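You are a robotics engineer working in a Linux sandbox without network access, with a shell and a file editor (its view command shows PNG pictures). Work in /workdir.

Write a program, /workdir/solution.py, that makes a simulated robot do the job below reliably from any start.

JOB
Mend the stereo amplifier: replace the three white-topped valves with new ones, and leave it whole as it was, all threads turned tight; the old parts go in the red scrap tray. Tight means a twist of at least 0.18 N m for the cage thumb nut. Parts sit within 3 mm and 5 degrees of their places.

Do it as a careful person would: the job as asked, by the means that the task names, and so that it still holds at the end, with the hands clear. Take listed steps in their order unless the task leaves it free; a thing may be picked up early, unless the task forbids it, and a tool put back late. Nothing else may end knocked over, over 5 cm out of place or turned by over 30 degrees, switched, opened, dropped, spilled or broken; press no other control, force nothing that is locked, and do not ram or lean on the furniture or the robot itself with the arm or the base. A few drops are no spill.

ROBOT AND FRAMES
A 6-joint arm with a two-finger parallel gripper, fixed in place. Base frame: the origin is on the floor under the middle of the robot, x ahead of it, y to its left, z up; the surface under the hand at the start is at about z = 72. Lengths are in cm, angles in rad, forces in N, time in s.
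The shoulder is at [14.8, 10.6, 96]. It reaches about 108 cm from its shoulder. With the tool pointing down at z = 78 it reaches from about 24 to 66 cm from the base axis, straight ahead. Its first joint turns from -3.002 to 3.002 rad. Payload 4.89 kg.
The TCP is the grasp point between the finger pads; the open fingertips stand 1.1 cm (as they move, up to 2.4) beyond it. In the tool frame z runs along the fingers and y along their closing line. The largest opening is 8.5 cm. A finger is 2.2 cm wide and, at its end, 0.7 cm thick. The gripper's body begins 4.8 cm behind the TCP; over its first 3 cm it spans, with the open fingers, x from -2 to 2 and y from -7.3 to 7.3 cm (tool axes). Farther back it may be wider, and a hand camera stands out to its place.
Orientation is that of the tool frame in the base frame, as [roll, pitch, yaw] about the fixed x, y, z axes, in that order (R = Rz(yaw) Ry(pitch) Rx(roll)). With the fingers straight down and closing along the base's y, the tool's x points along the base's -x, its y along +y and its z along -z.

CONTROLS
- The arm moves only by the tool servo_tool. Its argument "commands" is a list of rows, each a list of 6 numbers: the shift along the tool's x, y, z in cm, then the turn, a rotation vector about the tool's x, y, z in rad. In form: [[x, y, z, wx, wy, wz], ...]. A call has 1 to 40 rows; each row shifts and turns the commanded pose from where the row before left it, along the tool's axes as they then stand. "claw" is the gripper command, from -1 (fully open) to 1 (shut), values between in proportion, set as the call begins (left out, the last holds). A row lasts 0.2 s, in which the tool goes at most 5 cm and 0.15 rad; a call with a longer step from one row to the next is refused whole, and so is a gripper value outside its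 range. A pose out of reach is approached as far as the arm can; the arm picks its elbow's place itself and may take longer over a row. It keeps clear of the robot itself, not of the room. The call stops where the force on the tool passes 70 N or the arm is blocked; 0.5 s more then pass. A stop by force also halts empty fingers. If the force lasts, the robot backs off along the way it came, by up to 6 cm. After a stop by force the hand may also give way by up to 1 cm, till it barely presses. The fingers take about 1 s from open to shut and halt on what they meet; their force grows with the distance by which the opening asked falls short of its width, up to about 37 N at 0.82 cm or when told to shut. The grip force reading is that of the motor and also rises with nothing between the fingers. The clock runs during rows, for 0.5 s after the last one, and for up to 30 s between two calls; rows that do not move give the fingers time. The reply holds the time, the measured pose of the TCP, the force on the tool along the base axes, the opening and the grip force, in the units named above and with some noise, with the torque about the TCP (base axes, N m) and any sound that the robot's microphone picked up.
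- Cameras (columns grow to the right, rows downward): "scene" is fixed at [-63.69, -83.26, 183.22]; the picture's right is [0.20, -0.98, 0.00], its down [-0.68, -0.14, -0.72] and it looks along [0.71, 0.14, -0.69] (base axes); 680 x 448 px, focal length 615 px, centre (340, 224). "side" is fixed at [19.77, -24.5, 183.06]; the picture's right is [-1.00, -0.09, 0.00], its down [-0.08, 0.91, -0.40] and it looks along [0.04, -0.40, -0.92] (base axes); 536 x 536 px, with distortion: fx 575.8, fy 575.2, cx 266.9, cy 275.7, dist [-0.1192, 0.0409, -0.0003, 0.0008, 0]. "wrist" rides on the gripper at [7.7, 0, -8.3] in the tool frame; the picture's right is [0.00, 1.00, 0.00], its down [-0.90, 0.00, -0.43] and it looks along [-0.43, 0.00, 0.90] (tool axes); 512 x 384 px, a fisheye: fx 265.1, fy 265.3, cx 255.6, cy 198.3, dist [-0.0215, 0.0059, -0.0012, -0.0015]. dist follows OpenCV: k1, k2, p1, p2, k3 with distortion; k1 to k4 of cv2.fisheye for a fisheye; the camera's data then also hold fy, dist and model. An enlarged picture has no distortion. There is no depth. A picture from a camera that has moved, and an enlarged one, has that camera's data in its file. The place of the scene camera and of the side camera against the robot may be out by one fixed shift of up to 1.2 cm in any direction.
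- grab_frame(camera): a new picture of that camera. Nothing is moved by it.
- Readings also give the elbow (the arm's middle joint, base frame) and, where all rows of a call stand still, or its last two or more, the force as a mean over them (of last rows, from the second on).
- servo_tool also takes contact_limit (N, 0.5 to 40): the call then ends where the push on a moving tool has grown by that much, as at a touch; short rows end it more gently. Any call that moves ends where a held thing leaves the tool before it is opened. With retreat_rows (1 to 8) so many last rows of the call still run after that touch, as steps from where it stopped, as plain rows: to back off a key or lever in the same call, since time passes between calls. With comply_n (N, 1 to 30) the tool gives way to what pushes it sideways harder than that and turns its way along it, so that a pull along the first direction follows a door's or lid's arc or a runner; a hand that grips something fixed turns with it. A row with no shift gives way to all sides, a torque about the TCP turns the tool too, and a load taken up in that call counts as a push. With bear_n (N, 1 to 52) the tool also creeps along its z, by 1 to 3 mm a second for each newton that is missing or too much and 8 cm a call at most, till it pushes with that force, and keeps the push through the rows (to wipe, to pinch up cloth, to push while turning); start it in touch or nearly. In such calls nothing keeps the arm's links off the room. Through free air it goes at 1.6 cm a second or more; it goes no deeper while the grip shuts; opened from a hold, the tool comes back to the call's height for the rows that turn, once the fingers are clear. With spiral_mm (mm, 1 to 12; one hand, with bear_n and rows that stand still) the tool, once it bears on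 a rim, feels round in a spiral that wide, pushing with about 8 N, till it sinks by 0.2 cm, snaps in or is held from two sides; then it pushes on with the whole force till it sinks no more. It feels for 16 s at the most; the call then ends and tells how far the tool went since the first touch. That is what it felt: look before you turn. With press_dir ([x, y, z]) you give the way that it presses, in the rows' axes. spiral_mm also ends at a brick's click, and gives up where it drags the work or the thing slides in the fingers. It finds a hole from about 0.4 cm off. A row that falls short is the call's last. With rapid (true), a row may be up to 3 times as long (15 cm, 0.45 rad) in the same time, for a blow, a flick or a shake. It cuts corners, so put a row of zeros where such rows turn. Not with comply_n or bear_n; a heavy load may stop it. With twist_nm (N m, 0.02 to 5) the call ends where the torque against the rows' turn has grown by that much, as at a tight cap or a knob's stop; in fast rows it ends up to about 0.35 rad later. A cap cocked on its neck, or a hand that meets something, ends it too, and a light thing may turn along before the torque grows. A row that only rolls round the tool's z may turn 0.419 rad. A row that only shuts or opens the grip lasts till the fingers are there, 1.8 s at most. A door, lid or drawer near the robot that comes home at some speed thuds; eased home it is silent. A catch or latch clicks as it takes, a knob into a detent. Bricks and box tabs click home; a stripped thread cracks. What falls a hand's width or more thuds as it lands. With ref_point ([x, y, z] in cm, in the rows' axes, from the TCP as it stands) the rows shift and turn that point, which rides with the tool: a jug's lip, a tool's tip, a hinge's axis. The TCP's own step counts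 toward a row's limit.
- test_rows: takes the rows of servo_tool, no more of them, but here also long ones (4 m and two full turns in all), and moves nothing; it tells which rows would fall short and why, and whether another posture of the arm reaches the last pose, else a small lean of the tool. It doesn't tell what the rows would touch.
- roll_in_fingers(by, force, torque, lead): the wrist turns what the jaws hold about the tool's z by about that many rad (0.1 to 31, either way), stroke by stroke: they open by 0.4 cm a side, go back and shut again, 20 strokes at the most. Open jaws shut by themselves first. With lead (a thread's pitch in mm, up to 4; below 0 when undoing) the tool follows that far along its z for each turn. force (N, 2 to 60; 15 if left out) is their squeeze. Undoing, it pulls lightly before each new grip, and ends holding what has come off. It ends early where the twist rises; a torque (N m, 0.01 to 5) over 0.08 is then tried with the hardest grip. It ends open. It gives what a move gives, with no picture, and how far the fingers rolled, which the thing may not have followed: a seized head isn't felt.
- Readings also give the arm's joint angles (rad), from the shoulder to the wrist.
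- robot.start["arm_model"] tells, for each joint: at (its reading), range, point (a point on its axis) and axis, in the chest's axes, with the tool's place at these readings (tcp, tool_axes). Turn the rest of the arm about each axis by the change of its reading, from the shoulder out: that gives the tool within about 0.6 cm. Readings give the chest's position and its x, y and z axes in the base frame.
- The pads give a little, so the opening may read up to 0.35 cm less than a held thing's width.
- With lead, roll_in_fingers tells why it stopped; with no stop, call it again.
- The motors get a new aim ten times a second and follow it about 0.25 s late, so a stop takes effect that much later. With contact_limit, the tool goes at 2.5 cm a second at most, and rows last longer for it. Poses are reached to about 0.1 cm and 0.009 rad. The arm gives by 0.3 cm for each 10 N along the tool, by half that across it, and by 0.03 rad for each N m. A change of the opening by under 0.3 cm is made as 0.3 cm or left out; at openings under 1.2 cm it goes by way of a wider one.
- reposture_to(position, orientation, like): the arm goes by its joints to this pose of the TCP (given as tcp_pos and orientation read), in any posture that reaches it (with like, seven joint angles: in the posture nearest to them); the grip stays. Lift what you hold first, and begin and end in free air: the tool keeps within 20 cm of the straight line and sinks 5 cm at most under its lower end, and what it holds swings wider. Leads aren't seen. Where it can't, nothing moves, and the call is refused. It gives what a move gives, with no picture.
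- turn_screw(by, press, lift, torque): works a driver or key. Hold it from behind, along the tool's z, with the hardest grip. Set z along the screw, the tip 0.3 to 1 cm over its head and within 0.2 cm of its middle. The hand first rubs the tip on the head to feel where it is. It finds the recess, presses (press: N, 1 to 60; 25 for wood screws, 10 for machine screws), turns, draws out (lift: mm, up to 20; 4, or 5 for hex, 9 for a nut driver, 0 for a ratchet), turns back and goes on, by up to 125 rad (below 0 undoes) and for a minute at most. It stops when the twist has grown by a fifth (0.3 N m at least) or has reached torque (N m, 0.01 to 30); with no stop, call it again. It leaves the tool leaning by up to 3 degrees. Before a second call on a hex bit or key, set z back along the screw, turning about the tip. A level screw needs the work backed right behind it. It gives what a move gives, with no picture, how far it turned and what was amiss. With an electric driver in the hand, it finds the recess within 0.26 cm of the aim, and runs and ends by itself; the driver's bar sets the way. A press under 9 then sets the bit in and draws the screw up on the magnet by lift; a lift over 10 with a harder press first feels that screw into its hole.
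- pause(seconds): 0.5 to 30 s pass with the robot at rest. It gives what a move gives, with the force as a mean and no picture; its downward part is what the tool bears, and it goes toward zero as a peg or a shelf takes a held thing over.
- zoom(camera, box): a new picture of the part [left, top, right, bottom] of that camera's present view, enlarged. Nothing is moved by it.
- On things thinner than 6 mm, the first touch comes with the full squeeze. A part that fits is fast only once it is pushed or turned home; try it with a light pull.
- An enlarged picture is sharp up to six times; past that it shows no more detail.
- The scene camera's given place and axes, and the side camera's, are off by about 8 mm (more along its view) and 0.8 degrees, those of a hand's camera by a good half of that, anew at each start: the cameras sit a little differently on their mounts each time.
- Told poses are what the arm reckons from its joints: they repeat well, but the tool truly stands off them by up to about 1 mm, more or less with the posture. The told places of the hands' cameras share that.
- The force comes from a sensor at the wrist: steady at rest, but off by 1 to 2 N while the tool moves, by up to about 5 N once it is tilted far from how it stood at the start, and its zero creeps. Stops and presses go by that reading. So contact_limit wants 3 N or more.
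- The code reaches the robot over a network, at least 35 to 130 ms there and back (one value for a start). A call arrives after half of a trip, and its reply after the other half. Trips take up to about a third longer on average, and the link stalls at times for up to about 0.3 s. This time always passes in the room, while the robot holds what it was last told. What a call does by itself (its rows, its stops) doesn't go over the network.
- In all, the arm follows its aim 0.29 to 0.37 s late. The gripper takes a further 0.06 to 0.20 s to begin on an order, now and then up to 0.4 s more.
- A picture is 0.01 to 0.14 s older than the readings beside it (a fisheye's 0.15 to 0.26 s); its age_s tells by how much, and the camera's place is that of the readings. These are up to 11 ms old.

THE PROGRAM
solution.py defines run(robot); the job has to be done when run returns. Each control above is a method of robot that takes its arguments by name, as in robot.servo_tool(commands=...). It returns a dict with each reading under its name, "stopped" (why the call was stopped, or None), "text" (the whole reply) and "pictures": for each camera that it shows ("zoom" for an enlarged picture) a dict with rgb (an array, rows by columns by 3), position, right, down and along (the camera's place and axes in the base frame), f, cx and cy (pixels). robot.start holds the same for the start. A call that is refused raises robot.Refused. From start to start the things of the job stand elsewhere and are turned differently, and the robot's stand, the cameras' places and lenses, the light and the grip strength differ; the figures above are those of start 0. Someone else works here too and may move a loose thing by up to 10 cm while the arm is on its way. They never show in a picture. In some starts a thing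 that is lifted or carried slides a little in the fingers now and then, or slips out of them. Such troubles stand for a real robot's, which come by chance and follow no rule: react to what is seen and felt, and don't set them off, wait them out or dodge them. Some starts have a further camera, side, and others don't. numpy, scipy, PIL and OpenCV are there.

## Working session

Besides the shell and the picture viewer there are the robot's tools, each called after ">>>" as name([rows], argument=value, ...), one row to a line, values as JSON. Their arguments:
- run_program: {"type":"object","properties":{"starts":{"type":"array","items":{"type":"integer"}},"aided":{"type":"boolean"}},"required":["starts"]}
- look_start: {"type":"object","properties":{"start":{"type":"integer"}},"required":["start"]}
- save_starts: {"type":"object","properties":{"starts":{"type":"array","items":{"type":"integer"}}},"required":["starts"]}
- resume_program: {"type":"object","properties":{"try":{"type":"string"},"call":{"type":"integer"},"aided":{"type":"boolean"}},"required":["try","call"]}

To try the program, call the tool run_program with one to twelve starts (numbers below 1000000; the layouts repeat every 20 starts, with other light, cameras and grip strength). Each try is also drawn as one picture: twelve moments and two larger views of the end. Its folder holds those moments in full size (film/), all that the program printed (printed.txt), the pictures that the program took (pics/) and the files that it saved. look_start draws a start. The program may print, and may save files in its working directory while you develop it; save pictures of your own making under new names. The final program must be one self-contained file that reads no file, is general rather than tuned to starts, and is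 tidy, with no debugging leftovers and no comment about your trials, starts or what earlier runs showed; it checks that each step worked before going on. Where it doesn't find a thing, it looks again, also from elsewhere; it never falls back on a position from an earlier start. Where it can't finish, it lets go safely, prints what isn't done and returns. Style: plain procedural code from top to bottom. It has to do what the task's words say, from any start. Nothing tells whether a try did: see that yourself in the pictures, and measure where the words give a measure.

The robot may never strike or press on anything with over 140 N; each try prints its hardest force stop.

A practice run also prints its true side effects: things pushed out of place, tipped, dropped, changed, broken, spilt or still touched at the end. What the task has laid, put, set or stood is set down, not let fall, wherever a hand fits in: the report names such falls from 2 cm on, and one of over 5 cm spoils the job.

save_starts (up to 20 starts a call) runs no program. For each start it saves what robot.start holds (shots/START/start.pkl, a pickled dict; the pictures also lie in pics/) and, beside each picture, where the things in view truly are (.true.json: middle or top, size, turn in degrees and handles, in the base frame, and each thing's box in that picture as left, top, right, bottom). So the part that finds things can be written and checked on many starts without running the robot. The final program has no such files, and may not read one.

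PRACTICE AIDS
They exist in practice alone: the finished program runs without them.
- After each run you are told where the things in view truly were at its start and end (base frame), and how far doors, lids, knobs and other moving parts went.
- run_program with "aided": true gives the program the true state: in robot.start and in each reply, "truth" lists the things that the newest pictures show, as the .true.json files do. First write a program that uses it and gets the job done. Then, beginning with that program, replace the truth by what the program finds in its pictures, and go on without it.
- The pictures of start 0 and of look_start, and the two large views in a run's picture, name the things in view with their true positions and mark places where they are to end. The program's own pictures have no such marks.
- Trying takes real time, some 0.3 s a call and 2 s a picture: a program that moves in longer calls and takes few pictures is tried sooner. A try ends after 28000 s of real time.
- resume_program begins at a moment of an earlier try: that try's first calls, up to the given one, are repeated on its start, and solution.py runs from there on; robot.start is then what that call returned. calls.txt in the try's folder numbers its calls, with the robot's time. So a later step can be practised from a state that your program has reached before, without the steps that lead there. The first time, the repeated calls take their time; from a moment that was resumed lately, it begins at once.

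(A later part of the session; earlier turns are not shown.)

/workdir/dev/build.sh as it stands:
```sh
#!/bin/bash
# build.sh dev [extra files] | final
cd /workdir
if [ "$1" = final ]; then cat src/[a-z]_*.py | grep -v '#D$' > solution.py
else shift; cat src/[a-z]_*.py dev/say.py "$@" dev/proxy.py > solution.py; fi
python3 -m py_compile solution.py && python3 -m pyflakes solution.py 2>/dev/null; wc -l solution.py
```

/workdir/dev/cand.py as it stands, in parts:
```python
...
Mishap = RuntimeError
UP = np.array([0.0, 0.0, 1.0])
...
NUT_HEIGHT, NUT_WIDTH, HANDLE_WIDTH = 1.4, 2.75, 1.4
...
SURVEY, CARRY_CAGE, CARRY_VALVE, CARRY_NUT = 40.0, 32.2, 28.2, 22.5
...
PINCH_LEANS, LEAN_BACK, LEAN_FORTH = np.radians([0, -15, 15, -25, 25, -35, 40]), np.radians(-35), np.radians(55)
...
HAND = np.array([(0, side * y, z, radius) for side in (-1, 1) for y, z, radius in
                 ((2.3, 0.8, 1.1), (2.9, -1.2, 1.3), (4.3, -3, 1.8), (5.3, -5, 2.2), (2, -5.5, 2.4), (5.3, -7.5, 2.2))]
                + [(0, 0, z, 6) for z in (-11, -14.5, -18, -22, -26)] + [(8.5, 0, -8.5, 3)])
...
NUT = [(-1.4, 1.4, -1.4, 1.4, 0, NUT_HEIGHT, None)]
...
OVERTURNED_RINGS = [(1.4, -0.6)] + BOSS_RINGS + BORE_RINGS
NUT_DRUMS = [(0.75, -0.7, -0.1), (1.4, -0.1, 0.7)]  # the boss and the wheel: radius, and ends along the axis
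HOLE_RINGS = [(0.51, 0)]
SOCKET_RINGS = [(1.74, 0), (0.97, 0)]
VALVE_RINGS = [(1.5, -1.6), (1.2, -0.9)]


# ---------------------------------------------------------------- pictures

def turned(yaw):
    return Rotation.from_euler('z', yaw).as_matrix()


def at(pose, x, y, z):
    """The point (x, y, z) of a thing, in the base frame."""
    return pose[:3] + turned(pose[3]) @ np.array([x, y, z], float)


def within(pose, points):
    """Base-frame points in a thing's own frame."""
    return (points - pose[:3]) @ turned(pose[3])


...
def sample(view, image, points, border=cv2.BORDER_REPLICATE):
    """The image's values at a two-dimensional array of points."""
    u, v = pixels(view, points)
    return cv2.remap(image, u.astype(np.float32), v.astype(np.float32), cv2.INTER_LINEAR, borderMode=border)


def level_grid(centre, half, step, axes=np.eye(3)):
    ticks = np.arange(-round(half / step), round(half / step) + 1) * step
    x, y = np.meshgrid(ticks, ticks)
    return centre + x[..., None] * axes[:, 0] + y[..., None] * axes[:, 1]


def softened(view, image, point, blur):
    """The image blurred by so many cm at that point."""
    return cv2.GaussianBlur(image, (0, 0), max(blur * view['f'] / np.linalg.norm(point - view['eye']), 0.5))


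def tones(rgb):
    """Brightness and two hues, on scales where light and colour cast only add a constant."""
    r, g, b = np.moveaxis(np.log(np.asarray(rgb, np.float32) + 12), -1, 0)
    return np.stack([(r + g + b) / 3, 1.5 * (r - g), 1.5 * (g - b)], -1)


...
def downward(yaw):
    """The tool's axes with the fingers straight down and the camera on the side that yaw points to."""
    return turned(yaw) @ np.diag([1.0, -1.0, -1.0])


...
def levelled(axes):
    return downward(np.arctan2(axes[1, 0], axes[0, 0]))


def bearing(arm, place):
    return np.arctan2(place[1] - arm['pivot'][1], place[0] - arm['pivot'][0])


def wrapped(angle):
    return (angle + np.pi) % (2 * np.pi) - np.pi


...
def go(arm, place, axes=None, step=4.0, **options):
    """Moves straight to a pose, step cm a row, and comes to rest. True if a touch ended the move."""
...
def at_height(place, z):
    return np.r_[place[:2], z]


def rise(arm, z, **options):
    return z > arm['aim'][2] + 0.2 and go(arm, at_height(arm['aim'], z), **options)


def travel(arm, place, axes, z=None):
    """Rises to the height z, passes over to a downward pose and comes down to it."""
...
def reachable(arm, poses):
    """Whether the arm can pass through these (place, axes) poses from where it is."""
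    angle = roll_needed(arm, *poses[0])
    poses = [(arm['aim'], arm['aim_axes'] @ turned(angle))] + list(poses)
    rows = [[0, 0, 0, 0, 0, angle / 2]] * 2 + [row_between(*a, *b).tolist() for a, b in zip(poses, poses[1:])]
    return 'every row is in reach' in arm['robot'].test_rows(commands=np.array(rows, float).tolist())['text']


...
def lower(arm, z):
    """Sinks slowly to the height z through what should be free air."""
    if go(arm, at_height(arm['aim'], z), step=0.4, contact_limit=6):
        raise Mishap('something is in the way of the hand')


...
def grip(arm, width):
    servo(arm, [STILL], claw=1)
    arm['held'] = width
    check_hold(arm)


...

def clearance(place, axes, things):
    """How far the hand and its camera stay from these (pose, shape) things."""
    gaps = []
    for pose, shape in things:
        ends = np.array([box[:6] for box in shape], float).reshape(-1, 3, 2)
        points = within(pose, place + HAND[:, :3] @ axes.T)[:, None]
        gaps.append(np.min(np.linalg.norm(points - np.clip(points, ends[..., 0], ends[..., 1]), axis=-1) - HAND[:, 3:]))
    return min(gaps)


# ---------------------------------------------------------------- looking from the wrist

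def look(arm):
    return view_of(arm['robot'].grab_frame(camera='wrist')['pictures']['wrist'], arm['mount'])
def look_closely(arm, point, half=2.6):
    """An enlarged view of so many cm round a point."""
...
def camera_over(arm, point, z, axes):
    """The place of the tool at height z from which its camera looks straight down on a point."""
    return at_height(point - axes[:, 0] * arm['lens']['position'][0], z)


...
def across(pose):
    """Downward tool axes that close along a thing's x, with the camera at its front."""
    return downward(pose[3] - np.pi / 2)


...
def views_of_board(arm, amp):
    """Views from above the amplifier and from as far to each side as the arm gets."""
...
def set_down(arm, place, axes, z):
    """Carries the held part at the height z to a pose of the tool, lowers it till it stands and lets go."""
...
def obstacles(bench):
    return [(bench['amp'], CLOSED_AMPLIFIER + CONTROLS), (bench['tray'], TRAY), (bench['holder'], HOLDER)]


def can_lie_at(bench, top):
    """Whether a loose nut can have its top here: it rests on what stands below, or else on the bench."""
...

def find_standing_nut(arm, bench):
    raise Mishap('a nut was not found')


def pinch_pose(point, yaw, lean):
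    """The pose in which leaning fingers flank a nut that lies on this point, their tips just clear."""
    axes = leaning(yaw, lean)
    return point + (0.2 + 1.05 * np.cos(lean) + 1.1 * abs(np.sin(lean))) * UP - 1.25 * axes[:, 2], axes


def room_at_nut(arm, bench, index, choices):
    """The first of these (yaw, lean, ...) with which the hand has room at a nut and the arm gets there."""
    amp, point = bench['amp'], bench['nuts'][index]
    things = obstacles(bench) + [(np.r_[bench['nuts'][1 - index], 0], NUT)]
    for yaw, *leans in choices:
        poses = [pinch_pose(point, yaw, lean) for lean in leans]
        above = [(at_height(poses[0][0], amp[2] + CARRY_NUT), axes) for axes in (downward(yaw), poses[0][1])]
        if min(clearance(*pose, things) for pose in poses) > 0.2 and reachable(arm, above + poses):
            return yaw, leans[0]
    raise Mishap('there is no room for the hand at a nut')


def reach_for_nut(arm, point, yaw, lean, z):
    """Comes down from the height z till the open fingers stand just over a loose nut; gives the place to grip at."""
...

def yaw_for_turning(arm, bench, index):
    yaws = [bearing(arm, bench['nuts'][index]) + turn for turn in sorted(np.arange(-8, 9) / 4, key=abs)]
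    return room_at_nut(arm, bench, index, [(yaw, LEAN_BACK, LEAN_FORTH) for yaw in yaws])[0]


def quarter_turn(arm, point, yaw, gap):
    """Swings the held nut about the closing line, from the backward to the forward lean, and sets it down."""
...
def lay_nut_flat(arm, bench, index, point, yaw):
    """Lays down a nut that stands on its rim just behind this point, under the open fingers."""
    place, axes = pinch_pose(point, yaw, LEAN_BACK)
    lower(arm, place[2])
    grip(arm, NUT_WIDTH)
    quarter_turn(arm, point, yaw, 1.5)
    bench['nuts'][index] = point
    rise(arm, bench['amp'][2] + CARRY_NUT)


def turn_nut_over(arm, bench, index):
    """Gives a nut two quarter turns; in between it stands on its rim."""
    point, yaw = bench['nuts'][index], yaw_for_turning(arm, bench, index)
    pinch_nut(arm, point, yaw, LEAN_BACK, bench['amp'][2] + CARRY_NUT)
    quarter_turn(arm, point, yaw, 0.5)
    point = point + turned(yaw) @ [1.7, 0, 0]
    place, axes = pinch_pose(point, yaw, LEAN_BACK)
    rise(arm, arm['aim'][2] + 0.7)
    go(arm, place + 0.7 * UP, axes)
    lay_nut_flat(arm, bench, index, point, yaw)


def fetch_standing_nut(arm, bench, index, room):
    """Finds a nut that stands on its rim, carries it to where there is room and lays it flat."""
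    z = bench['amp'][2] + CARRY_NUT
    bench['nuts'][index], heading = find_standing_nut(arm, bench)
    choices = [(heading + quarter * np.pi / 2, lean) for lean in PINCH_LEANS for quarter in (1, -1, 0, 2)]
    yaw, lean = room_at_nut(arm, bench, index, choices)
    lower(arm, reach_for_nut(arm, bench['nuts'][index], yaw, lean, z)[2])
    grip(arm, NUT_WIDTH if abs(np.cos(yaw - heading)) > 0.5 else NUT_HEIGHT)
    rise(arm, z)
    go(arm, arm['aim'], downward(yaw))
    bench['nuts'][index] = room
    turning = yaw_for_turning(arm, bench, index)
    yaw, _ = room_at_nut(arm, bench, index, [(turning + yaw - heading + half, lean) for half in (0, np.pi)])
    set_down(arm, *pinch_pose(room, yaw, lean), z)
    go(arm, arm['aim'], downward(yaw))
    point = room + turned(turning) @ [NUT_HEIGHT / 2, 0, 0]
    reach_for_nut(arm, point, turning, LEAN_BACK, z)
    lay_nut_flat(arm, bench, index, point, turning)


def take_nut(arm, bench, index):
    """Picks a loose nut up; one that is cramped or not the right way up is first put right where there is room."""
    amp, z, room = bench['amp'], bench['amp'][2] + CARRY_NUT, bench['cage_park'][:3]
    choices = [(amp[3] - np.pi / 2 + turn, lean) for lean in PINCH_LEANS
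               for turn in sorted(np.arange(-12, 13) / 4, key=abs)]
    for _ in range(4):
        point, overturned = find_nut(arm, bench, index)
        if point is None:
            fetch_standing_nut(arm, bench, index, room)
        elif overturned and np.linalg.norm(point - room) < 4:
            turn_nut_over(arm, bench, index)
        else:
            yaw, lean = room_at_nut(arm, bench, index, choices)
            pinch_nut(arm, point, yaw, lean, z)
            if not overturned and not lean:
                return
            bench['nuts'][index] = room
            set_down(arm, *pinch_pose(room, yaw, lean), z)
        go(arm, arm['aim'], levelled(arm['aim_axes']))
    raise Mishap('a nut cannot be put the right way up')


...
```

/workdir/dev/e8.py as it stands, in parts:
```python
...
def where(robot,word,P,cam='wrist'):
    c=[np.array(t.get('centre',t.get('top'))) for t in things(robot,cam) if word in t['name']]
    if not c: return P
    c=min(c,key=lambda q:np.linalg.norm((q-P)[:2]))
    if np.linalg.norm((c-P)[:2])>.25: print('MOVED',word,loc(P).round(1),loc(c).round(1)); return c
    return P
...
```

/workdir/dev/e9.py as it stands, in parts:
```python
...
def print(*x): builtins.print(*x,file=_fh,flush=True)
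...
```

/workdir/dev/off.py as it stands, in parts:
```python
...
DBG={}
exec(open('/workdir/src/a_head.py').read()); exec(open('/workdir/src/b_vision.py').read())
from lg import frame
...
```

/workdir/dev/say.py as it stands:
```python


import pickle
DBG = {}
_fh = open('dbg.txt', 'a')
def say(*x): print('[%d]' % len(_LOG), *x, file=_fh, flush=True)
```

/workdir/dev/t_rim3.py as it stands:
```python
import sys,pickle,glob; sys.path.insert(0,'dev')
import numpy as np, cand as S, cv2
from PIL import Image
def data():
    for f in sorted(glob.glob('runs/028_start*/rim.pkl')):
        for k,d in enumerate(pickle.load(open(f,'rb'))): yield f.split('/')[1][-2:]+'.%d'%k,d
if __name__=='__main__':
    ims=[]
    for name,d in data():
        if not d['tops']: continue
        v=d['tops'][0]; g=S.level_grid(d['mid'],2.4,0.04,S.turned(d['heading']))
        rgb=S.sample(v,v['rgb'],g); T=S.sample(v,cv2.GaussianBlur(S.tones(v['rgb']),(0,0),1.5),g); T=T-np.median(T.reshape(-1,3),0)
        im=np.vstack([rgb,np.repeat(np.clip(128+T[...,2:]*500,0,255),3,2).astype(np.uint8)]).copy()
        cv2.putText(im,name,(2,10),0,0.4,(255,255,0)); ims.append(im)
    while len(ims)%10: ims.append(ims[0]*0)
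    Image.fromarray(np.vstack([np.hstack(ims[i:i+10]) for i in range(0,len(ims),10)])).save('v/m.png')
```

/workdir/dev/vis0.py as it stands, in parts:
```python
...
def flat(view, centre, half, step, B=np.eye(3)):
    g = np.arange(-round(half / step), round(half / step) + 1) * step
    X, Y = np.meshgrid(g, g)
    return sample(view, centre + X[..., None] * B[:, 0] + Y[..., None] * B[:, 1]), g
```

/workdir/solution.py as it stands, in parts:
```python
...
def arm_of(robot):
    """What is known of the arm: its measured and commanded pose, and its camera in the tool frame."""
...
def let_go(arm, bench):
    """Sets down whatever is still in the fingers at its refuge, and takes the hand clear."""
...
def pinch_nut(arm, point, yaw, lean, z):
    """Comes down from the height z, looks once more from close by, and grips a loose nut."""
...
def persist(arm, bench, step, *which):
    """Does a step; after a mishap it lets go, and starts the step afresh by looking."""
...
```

View /workdir/v/m.png

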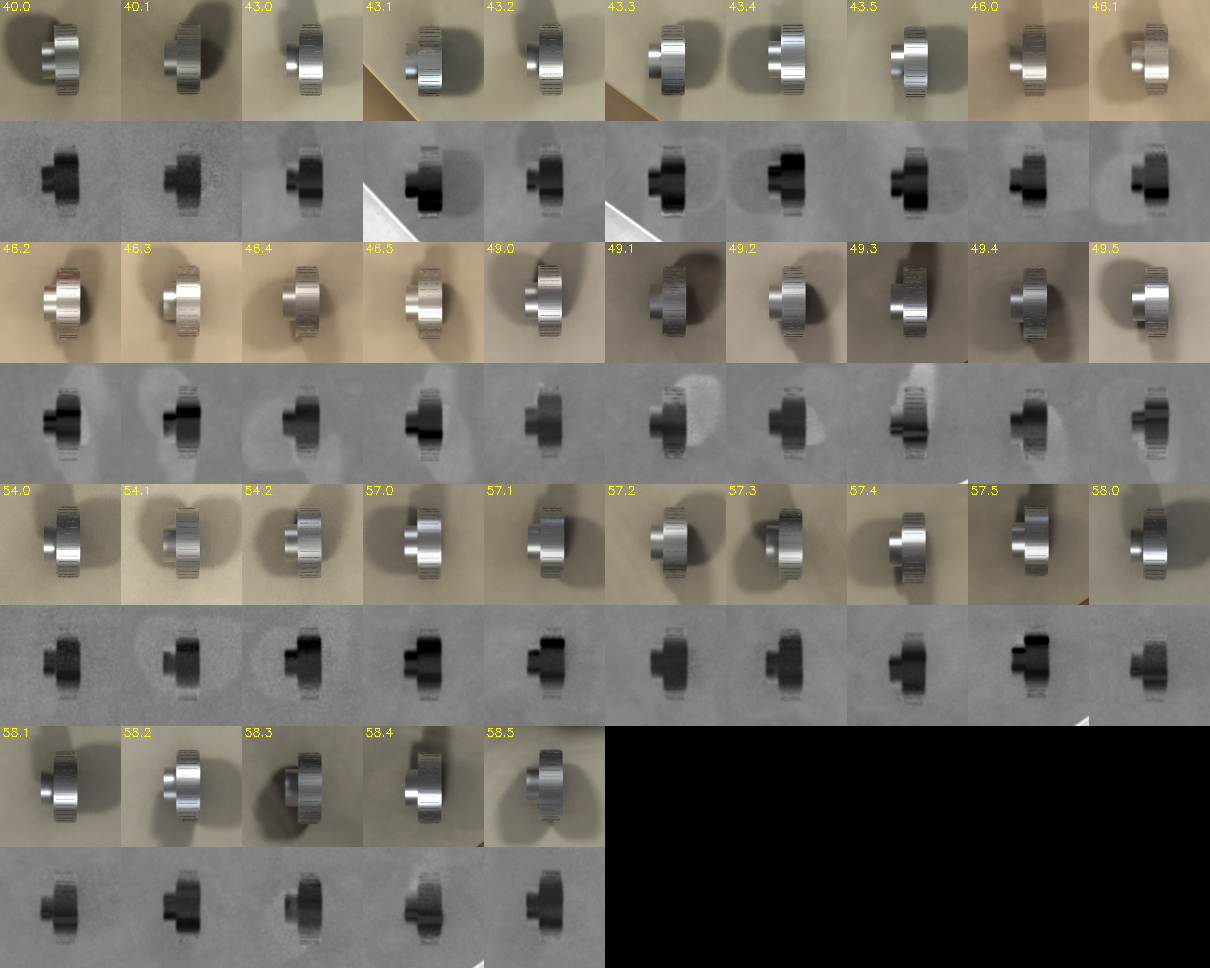

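```bash
cd /workdir; cp dev/src_run027/b_vision.py src/b_vision.py; python3 - <<'E'
p='src/b_vision.py'; s=open(p).read()
new='''

# ---------------------------------------------------------------- finding a nut on its rim

def standing_nut_map(view, centre, reach, yaw):
    """Places round centre, and how well each shows the bluish T of a nut on its rim whose wheel faces yaw."""
    x, y, _ = np.moveaxis(level_grid(np.zeros(3), 1.8, 0.1), -1, 0)
    pattern = np.any([(low < x) & (x < high) & (np.abs(y) < half) for low, high, half in STANDING_NUT], 0)
    pattern = cv2.GaussianBlur(pattern.astype(np.float32), (0, 0), 1)
    blue = softened(view, -tones(view['rgb'])[..., 2], centre, 0.05)
    level = sample(view, blue, level_grid(centre, reach + 1.8, 0.1, turned(yaw)))
    match, contrast = (cv2.matchTemplate(level, pattern, way) for way in (cv2.TM_CCOEFF_NORMED, cv2.TM_CCOEFF))
    scores = np.minimum(match, contrast / (0.08 * pattern.size * pattern.var()))
    return level_grid(centre, reach, 0.1, turned(yaw)).reshape(-1, 3), scores.ravel()


def fit_standing_nut(view, guess, reach):
    """Score, middle and yaw of the best match of a nut on its rim near guess, in a view from above."""
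    fits = []
    for yaw in np.radians(np.arange(0, 360, 6)):
        places, scores = standing_nut_map(view, guess, reach, yaw)
        fits.append((scores.max(), places[scores.argmax()], yaw))
    return max(fits, key=lambda fit: fit[0])
'''
s=s.rstrip('\n')+'\n'+new
open(p,'w').write(s)
p='src/a_head.py'; s=open(p).read()
a=s.index("NUT_DRUMS"); b=s.index("HOLE_RINGS")
s=s[:a]+s[b:]
s=s.replace("VALVE_RINGS = [(1.5, -1.6), (1.2, -0.9)]\n","VALVE_RINGS = [(1.5, -1.6), (1.2, -0.9)]\n# What faces up of a nut on its rim, wheel and boss: from and to along its axis, and half the width.\nSTANDING_NUT = [(-0.25, 0.75, 1.05), (-0.75, -0.15, 0.55)]\n")
open(p,'w').write(s)
E
cat src/[a-z]_*.py | grep -v '#D$' > dev/cand.py
cat > dev/t_rim4.py <<'E'
import sys,time; sys.path.insert(0,'dev')
from t_rim3 import *
for name,d in data():
    amp=d['amp']; out=[]; t=time.time()
    for v in d['tops']:
        sc,m,yaw=S.fit_standing_nut(v,d['mid']+[.4,-.3,0],1.5)
        out.append('%.2f d%.2f a%4d'%(sc,np.linalg.norm(m-d['mid']),round(np.degrees(S.wrapped(yaw-d['heading'])))))
    t1=time.time()
    maps=[S.standing_nut_map(v,S.at(amp,0,0,1.4),42,amp[3]) for v in d['views']]
    places=maps[0][0]; scores=np.max([m[1] for m in maps],0)
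    per=['%.2f'%m[1][np.linalg.norm(places-d['mid'],axis=1)<1.5].max() for m in maps]
    l=S.within(amp,places); keep=(l[:,1]>-14)&(l[:,1]<20); places,scores=places[keep],scores[keep]
    c=[]; n=0
    while len(c)<5 and n<200:
        g=places[scores.argmax()]; sc=scores.max(); scores=np.where(np.linalg.norm(places-g,axis=1)<3,-1,scores); n+=1
        if S.can_lie_at(d['bench'],g): c.append('%s%.2f(%d,%d)'%('*' if np.linalg.norm(g-d['mid'])<1.5 else '',sc,*S.within(amp,g)[:2]))
    print(name,out,per,' '.join(c),'%.1f %.1f'%(t1-t,time.time()-t1))
E
python3 dev/t_rim4.py
```

```text
40.0 ['0.98 d0.09 a  -5', '0.98 d0.09 a  -5'] ['0.73', '0.80', '0.78'] *0.80(-29,-3) 0.79(-37,14) 0.78(-10,-5) 0.70(10,-5) 0.65(-23,14) 0.5 0.3
40.1 ['0.96 d0.04 a  -1', '0.96 d0.04 a  -1'] ['0.84', '0.77', '0.86'] *0.86(-19,-7) 0.77(-9,-5) 0.72(-37,14) 0.71(9,-5) 0.64(-23,14) 0.3 0.3
43.0 ['0.94 d0.09 a  -2', '0.94 d0.09 a  -2'] ['0.82', '0.80', '0.89'] *0.89(-28,-4) 0.78(-34,14) 0.75(-37,14) 0.75(-27,14) 0.75(-31,14) 0.3 0.2
43.1 ['0.80 d0.36 a 140', '0.79 d0.36 a 140'] ['0.79', '0.73', '0.75'] *0.79(-9,-10) 0.78(-34,14) 0.77(-37,14) 0.75(-27,14) 0.73(-31,14) 0.3 0.3
43.2 ['0.93 d0.08 a   2', '0.93 d0.08 a   2'] ['0.81', '0.66', '0.84'] *0.84(-23,0) 0.78(-34,14) 0.76(-37,14) 0.75(-31,14) 0.75(-27,14) 0.3 0.3
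43.3 ['0.90 d0.13 a   3', '0.90 d0.04 a   3'] ['0.85', '0.87', '0.81'] *0.87(13,-10) 0.79(-37,14) 0.78(-34,14) 0.78(-31,14) 0.77(-10,-5) 0.3 0.2
43.4 ['0.95 d0.10 a  -2', '0.95 d0.20 a  -2'] ['0.82', '0.52', '0.84'] *0.84(-23,-1) 0.79(-37,14) 0.79(-34,14) 0.77(-31,14) 0.73(-27,14) 0.3 0.2
43.5 ['0.95 d0.17 a   0', '0.95 d0.17 a   0'] ['0.85', '0.35', '0.89'] *0.89(-21,0) 0.80(-34,14) 0.78(-37,14) 0.76(-31,14) 0.74(-27,14) 0.3 0.2
46.0 ['0.94 d0.04 a  -1', '0.93 d0.04 a  -1'] ['0.89', '0.86', '0.86'] *0.89(-28,-4) 0.79(-30,14) 0.76(-37,14) 0.75(-9,-5) 0.75(9,-5) 0.3 0.2
46.1 ['0.92 d0.09 a  -2', '0.94 d0.02 a  -2'] ['0.89', '0.81', '0.87'] *0.89(-22,-4) 0.79(-10,-5) 0.77(-30,14) 0.75(-37,14) 0.73(-33,14) 0.3 0.2
46.2 ['0.93 d0.09 a  -4', '0.92 d0.13 a   2'] ['0.87', '0.90', '0.57'] *0.90(23,0) 0.81(-10,-5) 0.78(9,-5) 0.75(-30,14) 0.75(-34,14) 0.3 0.2
46.3 ['0.91 d0.02 a   2', '0.91 d0.02 a   2'] ['0.87', '0.90', '0.66'] *0.90(23,-3) 0.79(-30,14) 0.76(-9,-5) 0.75(-37,14) 0.75(-34,14) 0.3 0.2
46.4 ['0.95 d0.04 a   2', '0.94 d0.04 a   2'] ['0.82', '0.84', '0.84'] *0.84(-23,-4) 0.83(-10,-5) 0.77(-30,14) 0.77(-33,14) 0.77(-37,14) 0.3 0.2
46.5 ['0.92 d0.01 a  -4', '0.91 d0.04 a   2'] ['0.89', '0.90', '0.75'] *0.90(22,-4) 0.80(-10,-5) 0.76(9,-5) 0.76(-30,14) 0.75(-37,14) 0.3 0.2
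49.0 ['0.96 d0.09 a  -1', '0.96 d0.02 a  -1'] ['0.75', '0.68', '0.82'] *0.82(-29,-4) 0.75(-36,14) 0.75(-10,-5) 0.75(10,-5) 0.71(-27,14) 0.3 0.2
49.1 ['0.90 d0.23 a   7', '0.89 d0.23 a   1'] ['0.88', '0.78', '0.89'] *0.89(-14,-9) 0.81(-10,-5) 0.77(10,-5) 0.75(-30,14) 0.74(-34,14) 0.3 0.2
49.2 ['0.96 d0.05 a  -1', '0.95 d0.06 a  -1'] ['0.86', '0.74', '0.86'] *0.86(-23,-5) 0.85(-10,-5) 0.80(10,-5) 0.78(-36,14) 0.74(-30,14) 0.3 0.2
49.3 ['0.88 d0.23 a   0', '0.87 d0.23 a   0'] ['0.85', '0.86', '0.88'] *0.88(-10,-9) 0.85(-10,-5) 0.75(10,-5) 0.75(-36,14) 0.74(-30,14) 0.3 0.2
49.4 ['0.92 d0.05 a   1', '0.92 d0.06 a   1'] ['0.75', '0.73', '0.85'] *0.85(-17,-8) 0.81(-10,-5) 0.76(-36,14) 0.76(10,-5) 0.73(-30,14) 0.3 0.2
49.5 ['0.91 d0.14 a   5', '0.90 d0.14 a   5'] ['0.86', '0.85', '0.78'] *0.86(22,-4) 0.81(-10,-5) 0.77(-36,14) 0.76(-30,14) 0.76(10,-5) 0.3 0.2
54.0 ['0.97 d0.13 a  -1', '0.97 d0.13 a  -1'] ['0.84', '0.82', '0.90'] *0.90(-28,-4) 0.76(-34,14) 0.75(-10,-5) 0.74(10,-5) 0.72(-37,14) 0.3 0.2
54.1 ['0.93 d0.10 a  -3', '0.93 d0.10 a  -3'] ['0.82', '0.81', '0.78'] *0.82(22,-4) 0.76(-34,14) 0.75(-10,-5) 0.75(-37,14) 0.74(-30,14) 0.3 0.2
54.2 ['0.96 d0.20 a   1', '0.96 d0.20 a   1'] ['0.84', '0.83', '0.83'] *0.84(22,-8) 0.79(-10,-5) 0.77(-30,14) 0.76(-37,14) 0.73(9,-5) 0.3 0.2
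57.0 ['0.97 d0.15 a  -1', '0.97 d0.15 a  -1'] ['0.75', '0.67', '0.84'] *0.84(-29,-4) 0.82(-10,-5) 0.78(-34,14) 0.75(9,-5) 0.74(-37,14) 0.3 0.3
57.1 ['0.95 d0.18 a   5', '0.95 d0.16 a  -1'] ['0.89', '0.47', '0.87'] *0.89(-22,0) 0.84(-10,-5) 0.78(-34,14) 0.76(-37,14) 0.75(8,-5) 0.3 0.3
57.2 ['0.98 d0.17 a   3', '0.98 d0.15 a   3'] ['0.87', '0.79', '0.88'] *0.88(-22,-5) 0.86(-10,-5) 0.77(-34,14) 0.77(10,-5) 0.75(-37,14) 0.3 0.2
57.3 ['0.97 d0.17 a  -1', '0.97 d0.17 a  -1'] ['0.90', '0.84', '0.94'] *0.94(-22,-8) 0.80(-10,-5) 0.76(-37,14) 0.76(-34,14) 0.75(10,-5) 0.3 0.2
57.4 ['0.97 d0.13 a  -3', '0.97 d0.09 a   3'] ['0.78', '0.76', '0.84'] *0.84(-23,-8) 0.84(-10,-5) 0.77(-34,14) 0.75(-37,14) 0.74(-27,14) 0.3 0.3
57.5 ['0.96 d0.27 a  -1', '0.95 d0.18 a  -1'] ['0.86', '0.87', '0.88'] *0.88(-14,-9) 0.86(-10,-5) 0.76(-37,14) 0.74(8,-5) 0.74(-27,14) 0.3 0.3
58.0 ['0.95 d0.11 a  -2', '0.95 d0.08 a   4'] ['0.88', '0.82', '0.89'] *0.89(-28,-4) 0.82(-9,-5) 0.78(-36,14) 0.77(-27,14) 0.74(9,-5) 0.3 0.3
58.1 ['0.96 d0.11 a  -1', '0.96 d0.08 a   5'] ['0.85', '0.79', '0.91'] *0.91(-23,-4) 0.81(-9,-5) 0.77(-36,14) 0.75(9,-5) 0.72(-33,14) 0.3 0.3
58.2 ['0.97 d0.05 a   2', '0.97 d0.10 a   2'] ['0.85', '0.80', '0.86'] *0.86(-23,-2) 0.81(-9,-5) 0.76(-27,14) 0.75(9,-5) 0.74(-36,14) 0.3 0.3
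58.3 ['0.96 d0.06 a  -3', '0.95 d0.13 a  -3'] ['0.90', '0.81', '0.94'] *0.94(-16,-9) 0.85(-10,-5) 0.80(-36,14) 0.79(-27,14) 0.77(-33,14) 0.3 0.2
58.4 ['0.96 d0.18 a   4', '0.95 d0.18 a   4'] ['0.90', '0.87', '0.91'] *0.91(-16,-9) 0.87(-10,-5) 0.80(-27,14) 0.76(10,-5) 0.74(-30,14) 0.3 0.3
58.5 ['0.97 d0.06 a  -2', '0.96 d0.12 a  -2'] ['0.88', '0.73', '0.84'] *0.88(-19,-2) 0.79(-36,14) 0.78(-9,-5) 0.77(-27,14) 0.74(-30,14) 0.3 0.2
```

```bash
cd /workdir; python3 - <<'E'
p='src/b_vision.py'; s=open(p).read()
s=s.replace('''    level = sample(view, blue, level_grid(centre, reach + 1.8, 0.1, turned(yaw)))
    match, contrast = (cv2.matchTemplate(level, pattern, way) for way''','''    level = sample(view, blue, level_grid(centre, reach + 1.8, 0.1, turned(yaw)))
    spots = cv2.morphologyEx(level, cv2.MORPH_TOPHAT, np.ones((21, 21)))
    match, contrast = (cv2.matchTemplate(spots, pattern, way) for way''')
open(p,'w').write(s)

p='src/c_motion.py'; s=open(p).read()
a=s.index("def clearance("); b=s.index("\n\n# ---------------------------------------------------------------- looking from the wrist")
s=s[:a]+'''def gaps_to(things, points):
    """How far each point is from the nearest of these (pose, shape) things."""
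    gaps = []
    for pose, shape in things:
        ends = np.array([box[:6] for box in shape], float).reshape(-1, 3, 2)
        local = within(pose, points)[:, None]
        gaps.append(np.linalg.norm(local - np.clip(local, ends[..., 0], ends[..., 1]), axis=-1).min(1))
    return np.min(gaps, 0)


def clearance(place, axes, things):
    """How far the hand and its camera stay from these things."""
    return np.min(gaps_to(things, place + HAND[:, :3] @ axes.T) - HAND[:, 3])
'''+s[b:]
open(p,'w').write(s)

p='src/d_job.py'; s=open(p).read()
def rep(a,b):
    global s
    assert s.count(a)==1,(s.count(a),a)
    s=s.replace(a,b)
rep('''def find_standing_nut(arm, bench):
    raise Mishap('a nut was not found')
''','''def find_standing_nut(arm, bench):
    """The point under a nut that stands on its rim on the open board, and the yaw that its wheel faces."""
    amp, things = bench['amp'], obstacles(bench)
    for view in views_of_board(arm, amp):
        places, scores = standing_nut_map(view, at(amp, 0, 0, NUT_HEIGHT), 42, amp[3])
        likely = (scores > 0.7) & (np.abs(within(amp, places)[:, 1]) < 13)
        places = places[likely][np.argsort(-scores[likely])]
        places = places[gaps_to(things, places) > 0.7]
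        while len(places):
            guess, places = places[0], places[np.linalg.norm(places - places[0], axis=1) > 3]
            above = camera_over(arm, guess, amp[2] + CARRY_NUT, across(amp))
            if reachable(arm, [(above, across(amp))]):
                travel(arm, above, across(amp))
                score, middle, yaw = fit_standing_nut(look_closely(arm, guess, 4.5), guess, 1.5)
                say('standing', round(score, 2), within(amp, middle).round(2), round(yaw, 2))  #D
                if score > 0.85 and gaps_to(things, middle[None])[0] > 0.7:
                    return middle - NUT_HEIGHT * UP, yaw
    raise Mishap('a nut was not found')
''')
rep('''def room_at_nut(arm, bench, index, choices):
    """The first of these (yaw, lean, ...) with which the hand has room at a nut and the arm gets there."""
    amp, point = bench['amp'], bench['nuts'][index]
    things = obstacles(bench) + [(np.r_[bench['nuts'][1 - index], 0], NUT)]
''','''def room_at_nut(arm, bench, index, point, choices):
    """The first of these (yaw, lean, ...) with which the hand has room at a nut on this point and gets there."""
    amp, things = bench['amp'], obstacles(bench) + [(np.r_[bench['nuts'][1 - index], 0], NUT)]
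''')
rep('''        if min(clearance(*pose, things) for pose in poses) > 0.2 and reachable(arm, above + poses):''',
'''        if min(clearance(*pose, things) for pose in poses) > 0.2 and reachable(arm, above + poses + above[:1]):''')
rep('''def yaw_for_turning(arm, bench, index):
    yaws = [bearing(arm, bench['nuts'][index]) + turn for turn in sorted(np.arange(-8, 9) / 4, key=abs)]
    return room_at_nut(arm, bench, index, [(yaw, LEAN_BACK, LEAN_FORTH) for yaw in yaws])[0]
''','''def yaw_for_turning(arm, bench, index, point):
    yaws = [bearing(arm, point) + turn for turn in sorted(np.arange(-8, 9) / 4, key=abs)]
    return room_at_nut(arm, bench, index, point, [(yaw, LEAN_BACK, LEAN_FORTH) for yaw in yaws])[0]
''')
rep('''    place, axes = pinch_pose(point, yaw, LEAN_BACK)
    lower(arm, place[2])
    grip(arm, NUT_WIDTH)
    quarter_turn(arm, point, yaw, 1.5)
    bench['nuts'][index] = point
    rise(arm, bench['amp'][2] + CARRY_NUT)
''','''    lower(arm, pinch_pose(point, yaw, LEAN_BACK)[0][2])
    grip(arm, NUT_WIDTH)
    quarter_turn(arm, point, yaw, 1.5)
    bench['nuts'][index] = point
    rise(arm, arm['aim'][2] + 2)
    rise(arm, bench['amp'][2] + CARRY_NUT, axes=downward(yaw))
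''')
rep('''def turn_nut_over(arm, bench, index):
    """Gives a nut two quarter turns; in between it stands on its rim."""
    point, yaw = bench['nuts'][index], yaw_for_turning(arm, bench, index)
''','''def turn_nut_over(arm, bench, index, point):
    """Gives a nut two quarter turns; in between it stands on its rim."""
    yaw = yaw_for_turning(arm, bench, index, point)
''')
a=s.index("def fetch_standing_nut("); b=s.index("def take_nut(")
s=s[:a]+'''def fetch_standing_nut(arm, bench, index, room):
    """Finds a nut that stands on its rim, carries it to where there is room and lays it flat."""
    z = bench['amp'][2] + CARRY_NUT
    point, facing = find_standing_nut(arm, bench)
    choices = [(facing + quarter * np.pi / 2, lean) for lean in PINCH_LEANS for quarter in (1, -1, 0, 2)]
    yaw, lean = room_at_nut(arm, bench, index, point, choices)
    turning = yaw_for_turning(arm, bench, index, room)
    parking, _ = room_at_nut(arm, bench, index, room, [(turning + yaw - facing + half, lean) for half in (0, np.pi)])
    lower(arm, reach_for_nut(arm, point, yaw, lean, z)[2])
    grip(arm, NUT_WIDTH if abs(np.cos(yaw - facing)) > 0.5 else NUT_HEIGHT)
    bench['nuts'][index] = room
    carry_nut(arm, room, parking, lean, z)
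    point = room + turned(turning) @ [NUT_HEIGHT / 2, 0, 0]
    reach_for_nut(arm, point, turning, LEAN_BACK, z)
    lay_nut_flat(arm, bench, index, point, turning)


'''+s[b:]
rep('''def yaw_for_turning(''','''def carry_nut(arm, point, yaw, lean, z):
    """Carries the held nut at the height z, with the hand upright, and sets it down on a point as it was taken."""
    place, axes = pinch_pose(point, yaw, lean)
    rise(arm, z)
    go(arm, arm['aim'], levelled(arm['aim_axes']))
    travel(arm, at_height(place, z), downward(yaw))
    set_down(arm, place, axes, z)
    go(arm, arm['aim'], downward(yaw))


def yaw_for_turning(''')
rep('''            turn_nut_over(arm, bench, index)
        else:
            yaw, lean = room_at_nut(arm, bench, index, choices)
''','''            turn_nut_over(arm, bench, index, point)
        else:
            yaw, lean = room_at_nut(arm, bench, index, point, choices)
''')
rep('''            set_down(arm, *pinch_pose(room, yaw, lean), z)
        go(arm, arm['aim'], levelled(arm['aim_axes']))
''','''            carry_nut(arm, room, yaw, lean, z)
''')
open(p,'w').write(s)
E
cat src/[a-z]_*.py | grep -v '#D$' > dev/cand.py; python3 -m pyflakes dev/cand.py
cat > dev/t_rim4.py <<'E'
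import sys,time; sys.path.insert(0,'dev')
from t_rim3 import *
for name,d in data():
    amp=d['amp']; out=[]
    for v in d['tops'][:1]:
        sc,m,yaw=S.fit_standing_nut(v,d['mid']+[.4,-.3,0],1.5)
        out.append('%.2f d%.2f a%d'%(sc,np.linalg.norm(m-d['mid']),round(np.degrees(S.wrapped(yaw-d['heading'])))))
    for v in d['views']:
        places,scores=S.standing_nut_map(v,S.at(amp,0,0,1.4),42,amp[3])
        likely=(scores>0.7)&(np.abs(S.within(amp,places)[:,1])<13); places=places[likely][np.argsort(-scores[likely])]
        places=places[S.gaps_to(S.obstacles(d['bench']),places)>0.7]; c=[]
        while len(places):
            g,places=places[0],places[np.linalg.norm(places-places[0],axis=1)>3]
            c.append('*' if np.linalg.norm(g-d['mid'])<1.2 else '(%d,%d)'%tuple(S.within(amp,g)[:2]))
        out.append(''.join(c))
    print(name,' | '.join(out))
E
python3 dev/t_rim4.py
```

```text
40.0 0.98 d0.09 a-5 | * | *(-10,-5) | *
40.1 0.97 d0.04 a-1 | * | *(-10,-5) | *
43.0 0.96 d0.09 a-2 | * | * | *
43.1 0.89 d0.27 a8 | * | * | *(23,2)
43.2 0.94 d0.08 a2 | * | * | *
43.3 0.95 d0.09 a-3 | * | *(-10,-5) | *
43.4 0.96 d0.10 a-2 | * |  | *(41,7)
43.5 0.96 d0.17 a0 | * |  | *
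46.0 0.95 d0.04 a-1 | * | *(-10,-5) | *
46.1 0.94 d0.09 a-2 | * | *(-10,-5) | *
46.2 0.96 d0.13 a2 | * | *(-10,-5) | *
46.3 0.93 d0.02 a2 | * | *(-10,-5) | 
46.4 0.96 d0.04 a2 | * | *(-10,-5) | *
46.5 0.94 d0.04 a2 | * | *(-10,-5) | *
49.0 0.96 d0.09 a-1 | * |  | *(22,2)
49.1 0.94 d0.19 a1 | * | (-10,-5)* | *
49.2 0.97 d0.05 a-1 | * | (-10,-5)* | *
49.3 0.91 d0.05 a0 | * | (-10,-5)* | *
49.4 0.93 d0.05 a1 | * | *(-10,-5) | *
49.5 0.92 d0.05 a5 | * | (-10,-5)* | *
54.0 0.97 d0.13 a-1 | * | * | *
54.1 0.95 d0.10 a-3 | * | *(-10,-5) | *
54.2 0.96 d0.20 a1 | * | *(-10,-5) | *(41,5)
57.0 0.97 d0.15 a-1 | * | (-10,-5)* | *
57.1 0.95 d0.18 a-1 | * | (-10,-5) | *
57.2 0.98 d0.17 a3 | * | (-10,-5)(-23,-5) | *
57.3 0.98 d0.17 a-1 | * | *(-10,-5) | *(22,2)
57.4 0.97 d0.13 a-3 | * | (-10,-5)* | *
57.5 0.96 d0.27 a-1 | * | *(-10,-5) | *
58.0 0.95 d0.11 a-2 | * | * | *(22,2)
58.1 0.96 d0.11 a-1 | * | * | *(22,2)
58.2 0.97 d0.05 a2 | * | *(-10,-5) | *(22,2)
58.3 0.96 d0.06 a-3 | * | (-10,-5)* | *(22,2)
58.4 0.96 d0.18 a4 | * | *(-10,-5) | *
58.5 0.97 d0.06 a-2 | * | (-10,-5) | *
python3.13: No module named pyflakes
```

```bash
cd /workdir; cat > dev/e20.py <<'E'


def true_nut(arm):
    out = []
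    for cam in ('scene', 'wrist'):
        T = arm['robot'].grab_frame(camera=cam)['truth']; T = T if isinstance(T, list) else T['things']
        out += [t for t in T if 'nut' in t['name'] and t['centre'][2] < 80]
    return out[-1] if out else None


_find_nut, _skip = find_nut, []
def find_nut(arm, bench, index):
    if _skip:
        _skip.clear(); return None, False
    return _find_nut(arm, bench, index)


def stand(arm, bench, rng):
    amp = bench['amp']; z = amp[2] + CARRY_NUT; room = bench['cage_park'][:3]
    take_nut(arm, bench, 0)
    set_down(arm, *pinch_pose(room, amp[3] - np.pi / 2, 0), z); bench['nuts'][0] = room
    point, _ = find_nut(arm, bench, 0)
    yaw = yaw_for_turning(arm, bench, 0, point)
    pinch_nut(arm, point, yaw, LEAN_BACK, z); quarter_turn(arm, point, yaw, 1.5); rise(arm, arm['aim'][2] + 2); rise(arm, z, axes=downward(yaw))
    point, facing = find_standing_nut(arm, bench)
    axial = rng.random() < 0.6
    yaw, lean = room_at_nut(arm, bench, 0, point, [(facing + q * np.pi / 2, 0) for q in ((1, -1) if axial else (0, 2))])
    lower(arm, reach_for_nut(arm, point, yaw, lean, z)[2]); grip(arm, NUT_HEIGHT if axial else NUT_WIDTH); rise(arm, z)
    for _ in range(80):
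        x, y = (rng.uniform(-16, 16), rng.uniform(-10, -6.5)) if rng.random() < 0.85 else (rng.choice([-1, 1]) * rng.uniform(16.5, 22), rng.uniform(-7, 2))
        point, new = at(amp, x, y, 0), rng.uniform(0, 6.28)
        try:
            new, lean = room_at_nut(arm, bench, 0, point, [(new, l) for l in (PINCH_LEANS if axial else [0])]); break
        except Mishap: pass
    carry_nut(arm, point, new, lean, z)
    bench['nuts'][0] = bench['nut_parks'][0][:3]
    return round(x, 1), round(y, 1), round(np.degrees(wrapped(facing + new - yaw - amp[3]))), axial, round(np.degrees(lean))


def run(robot):
    arm, bench = arm_of(robot), {}
    rng = np.random.default_rng(int(abs(sum(robot.start['pictures']['wrist']['position'])) * 1000) + 1)
    persist(arm, bench, survey_bench)
    persist(arm, bench, remove_nut, 0)
    for k in range(3):
        try:
            case = persist(arm, bench, stand, rng)
            t = true_nut(arm); say('CASE', case, t)
            if t is None or t['centre'][2] > 76: _skip.append(1)
            persist(arm, bench, remove_nut, 0)
            t2 = true_nut(arm)
            print('case', case, t and t['tilt'], '->', t2 and (t2['tilt'], within(bench['amp'], np.array(t2['centre'])).round(1).tolist()))
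        except Mishap as m:
            print('FAILED', m); let_go(arm, bench)
E
dev/build.sh dev dev/e20.py
```

```text
1440 solution.py
```

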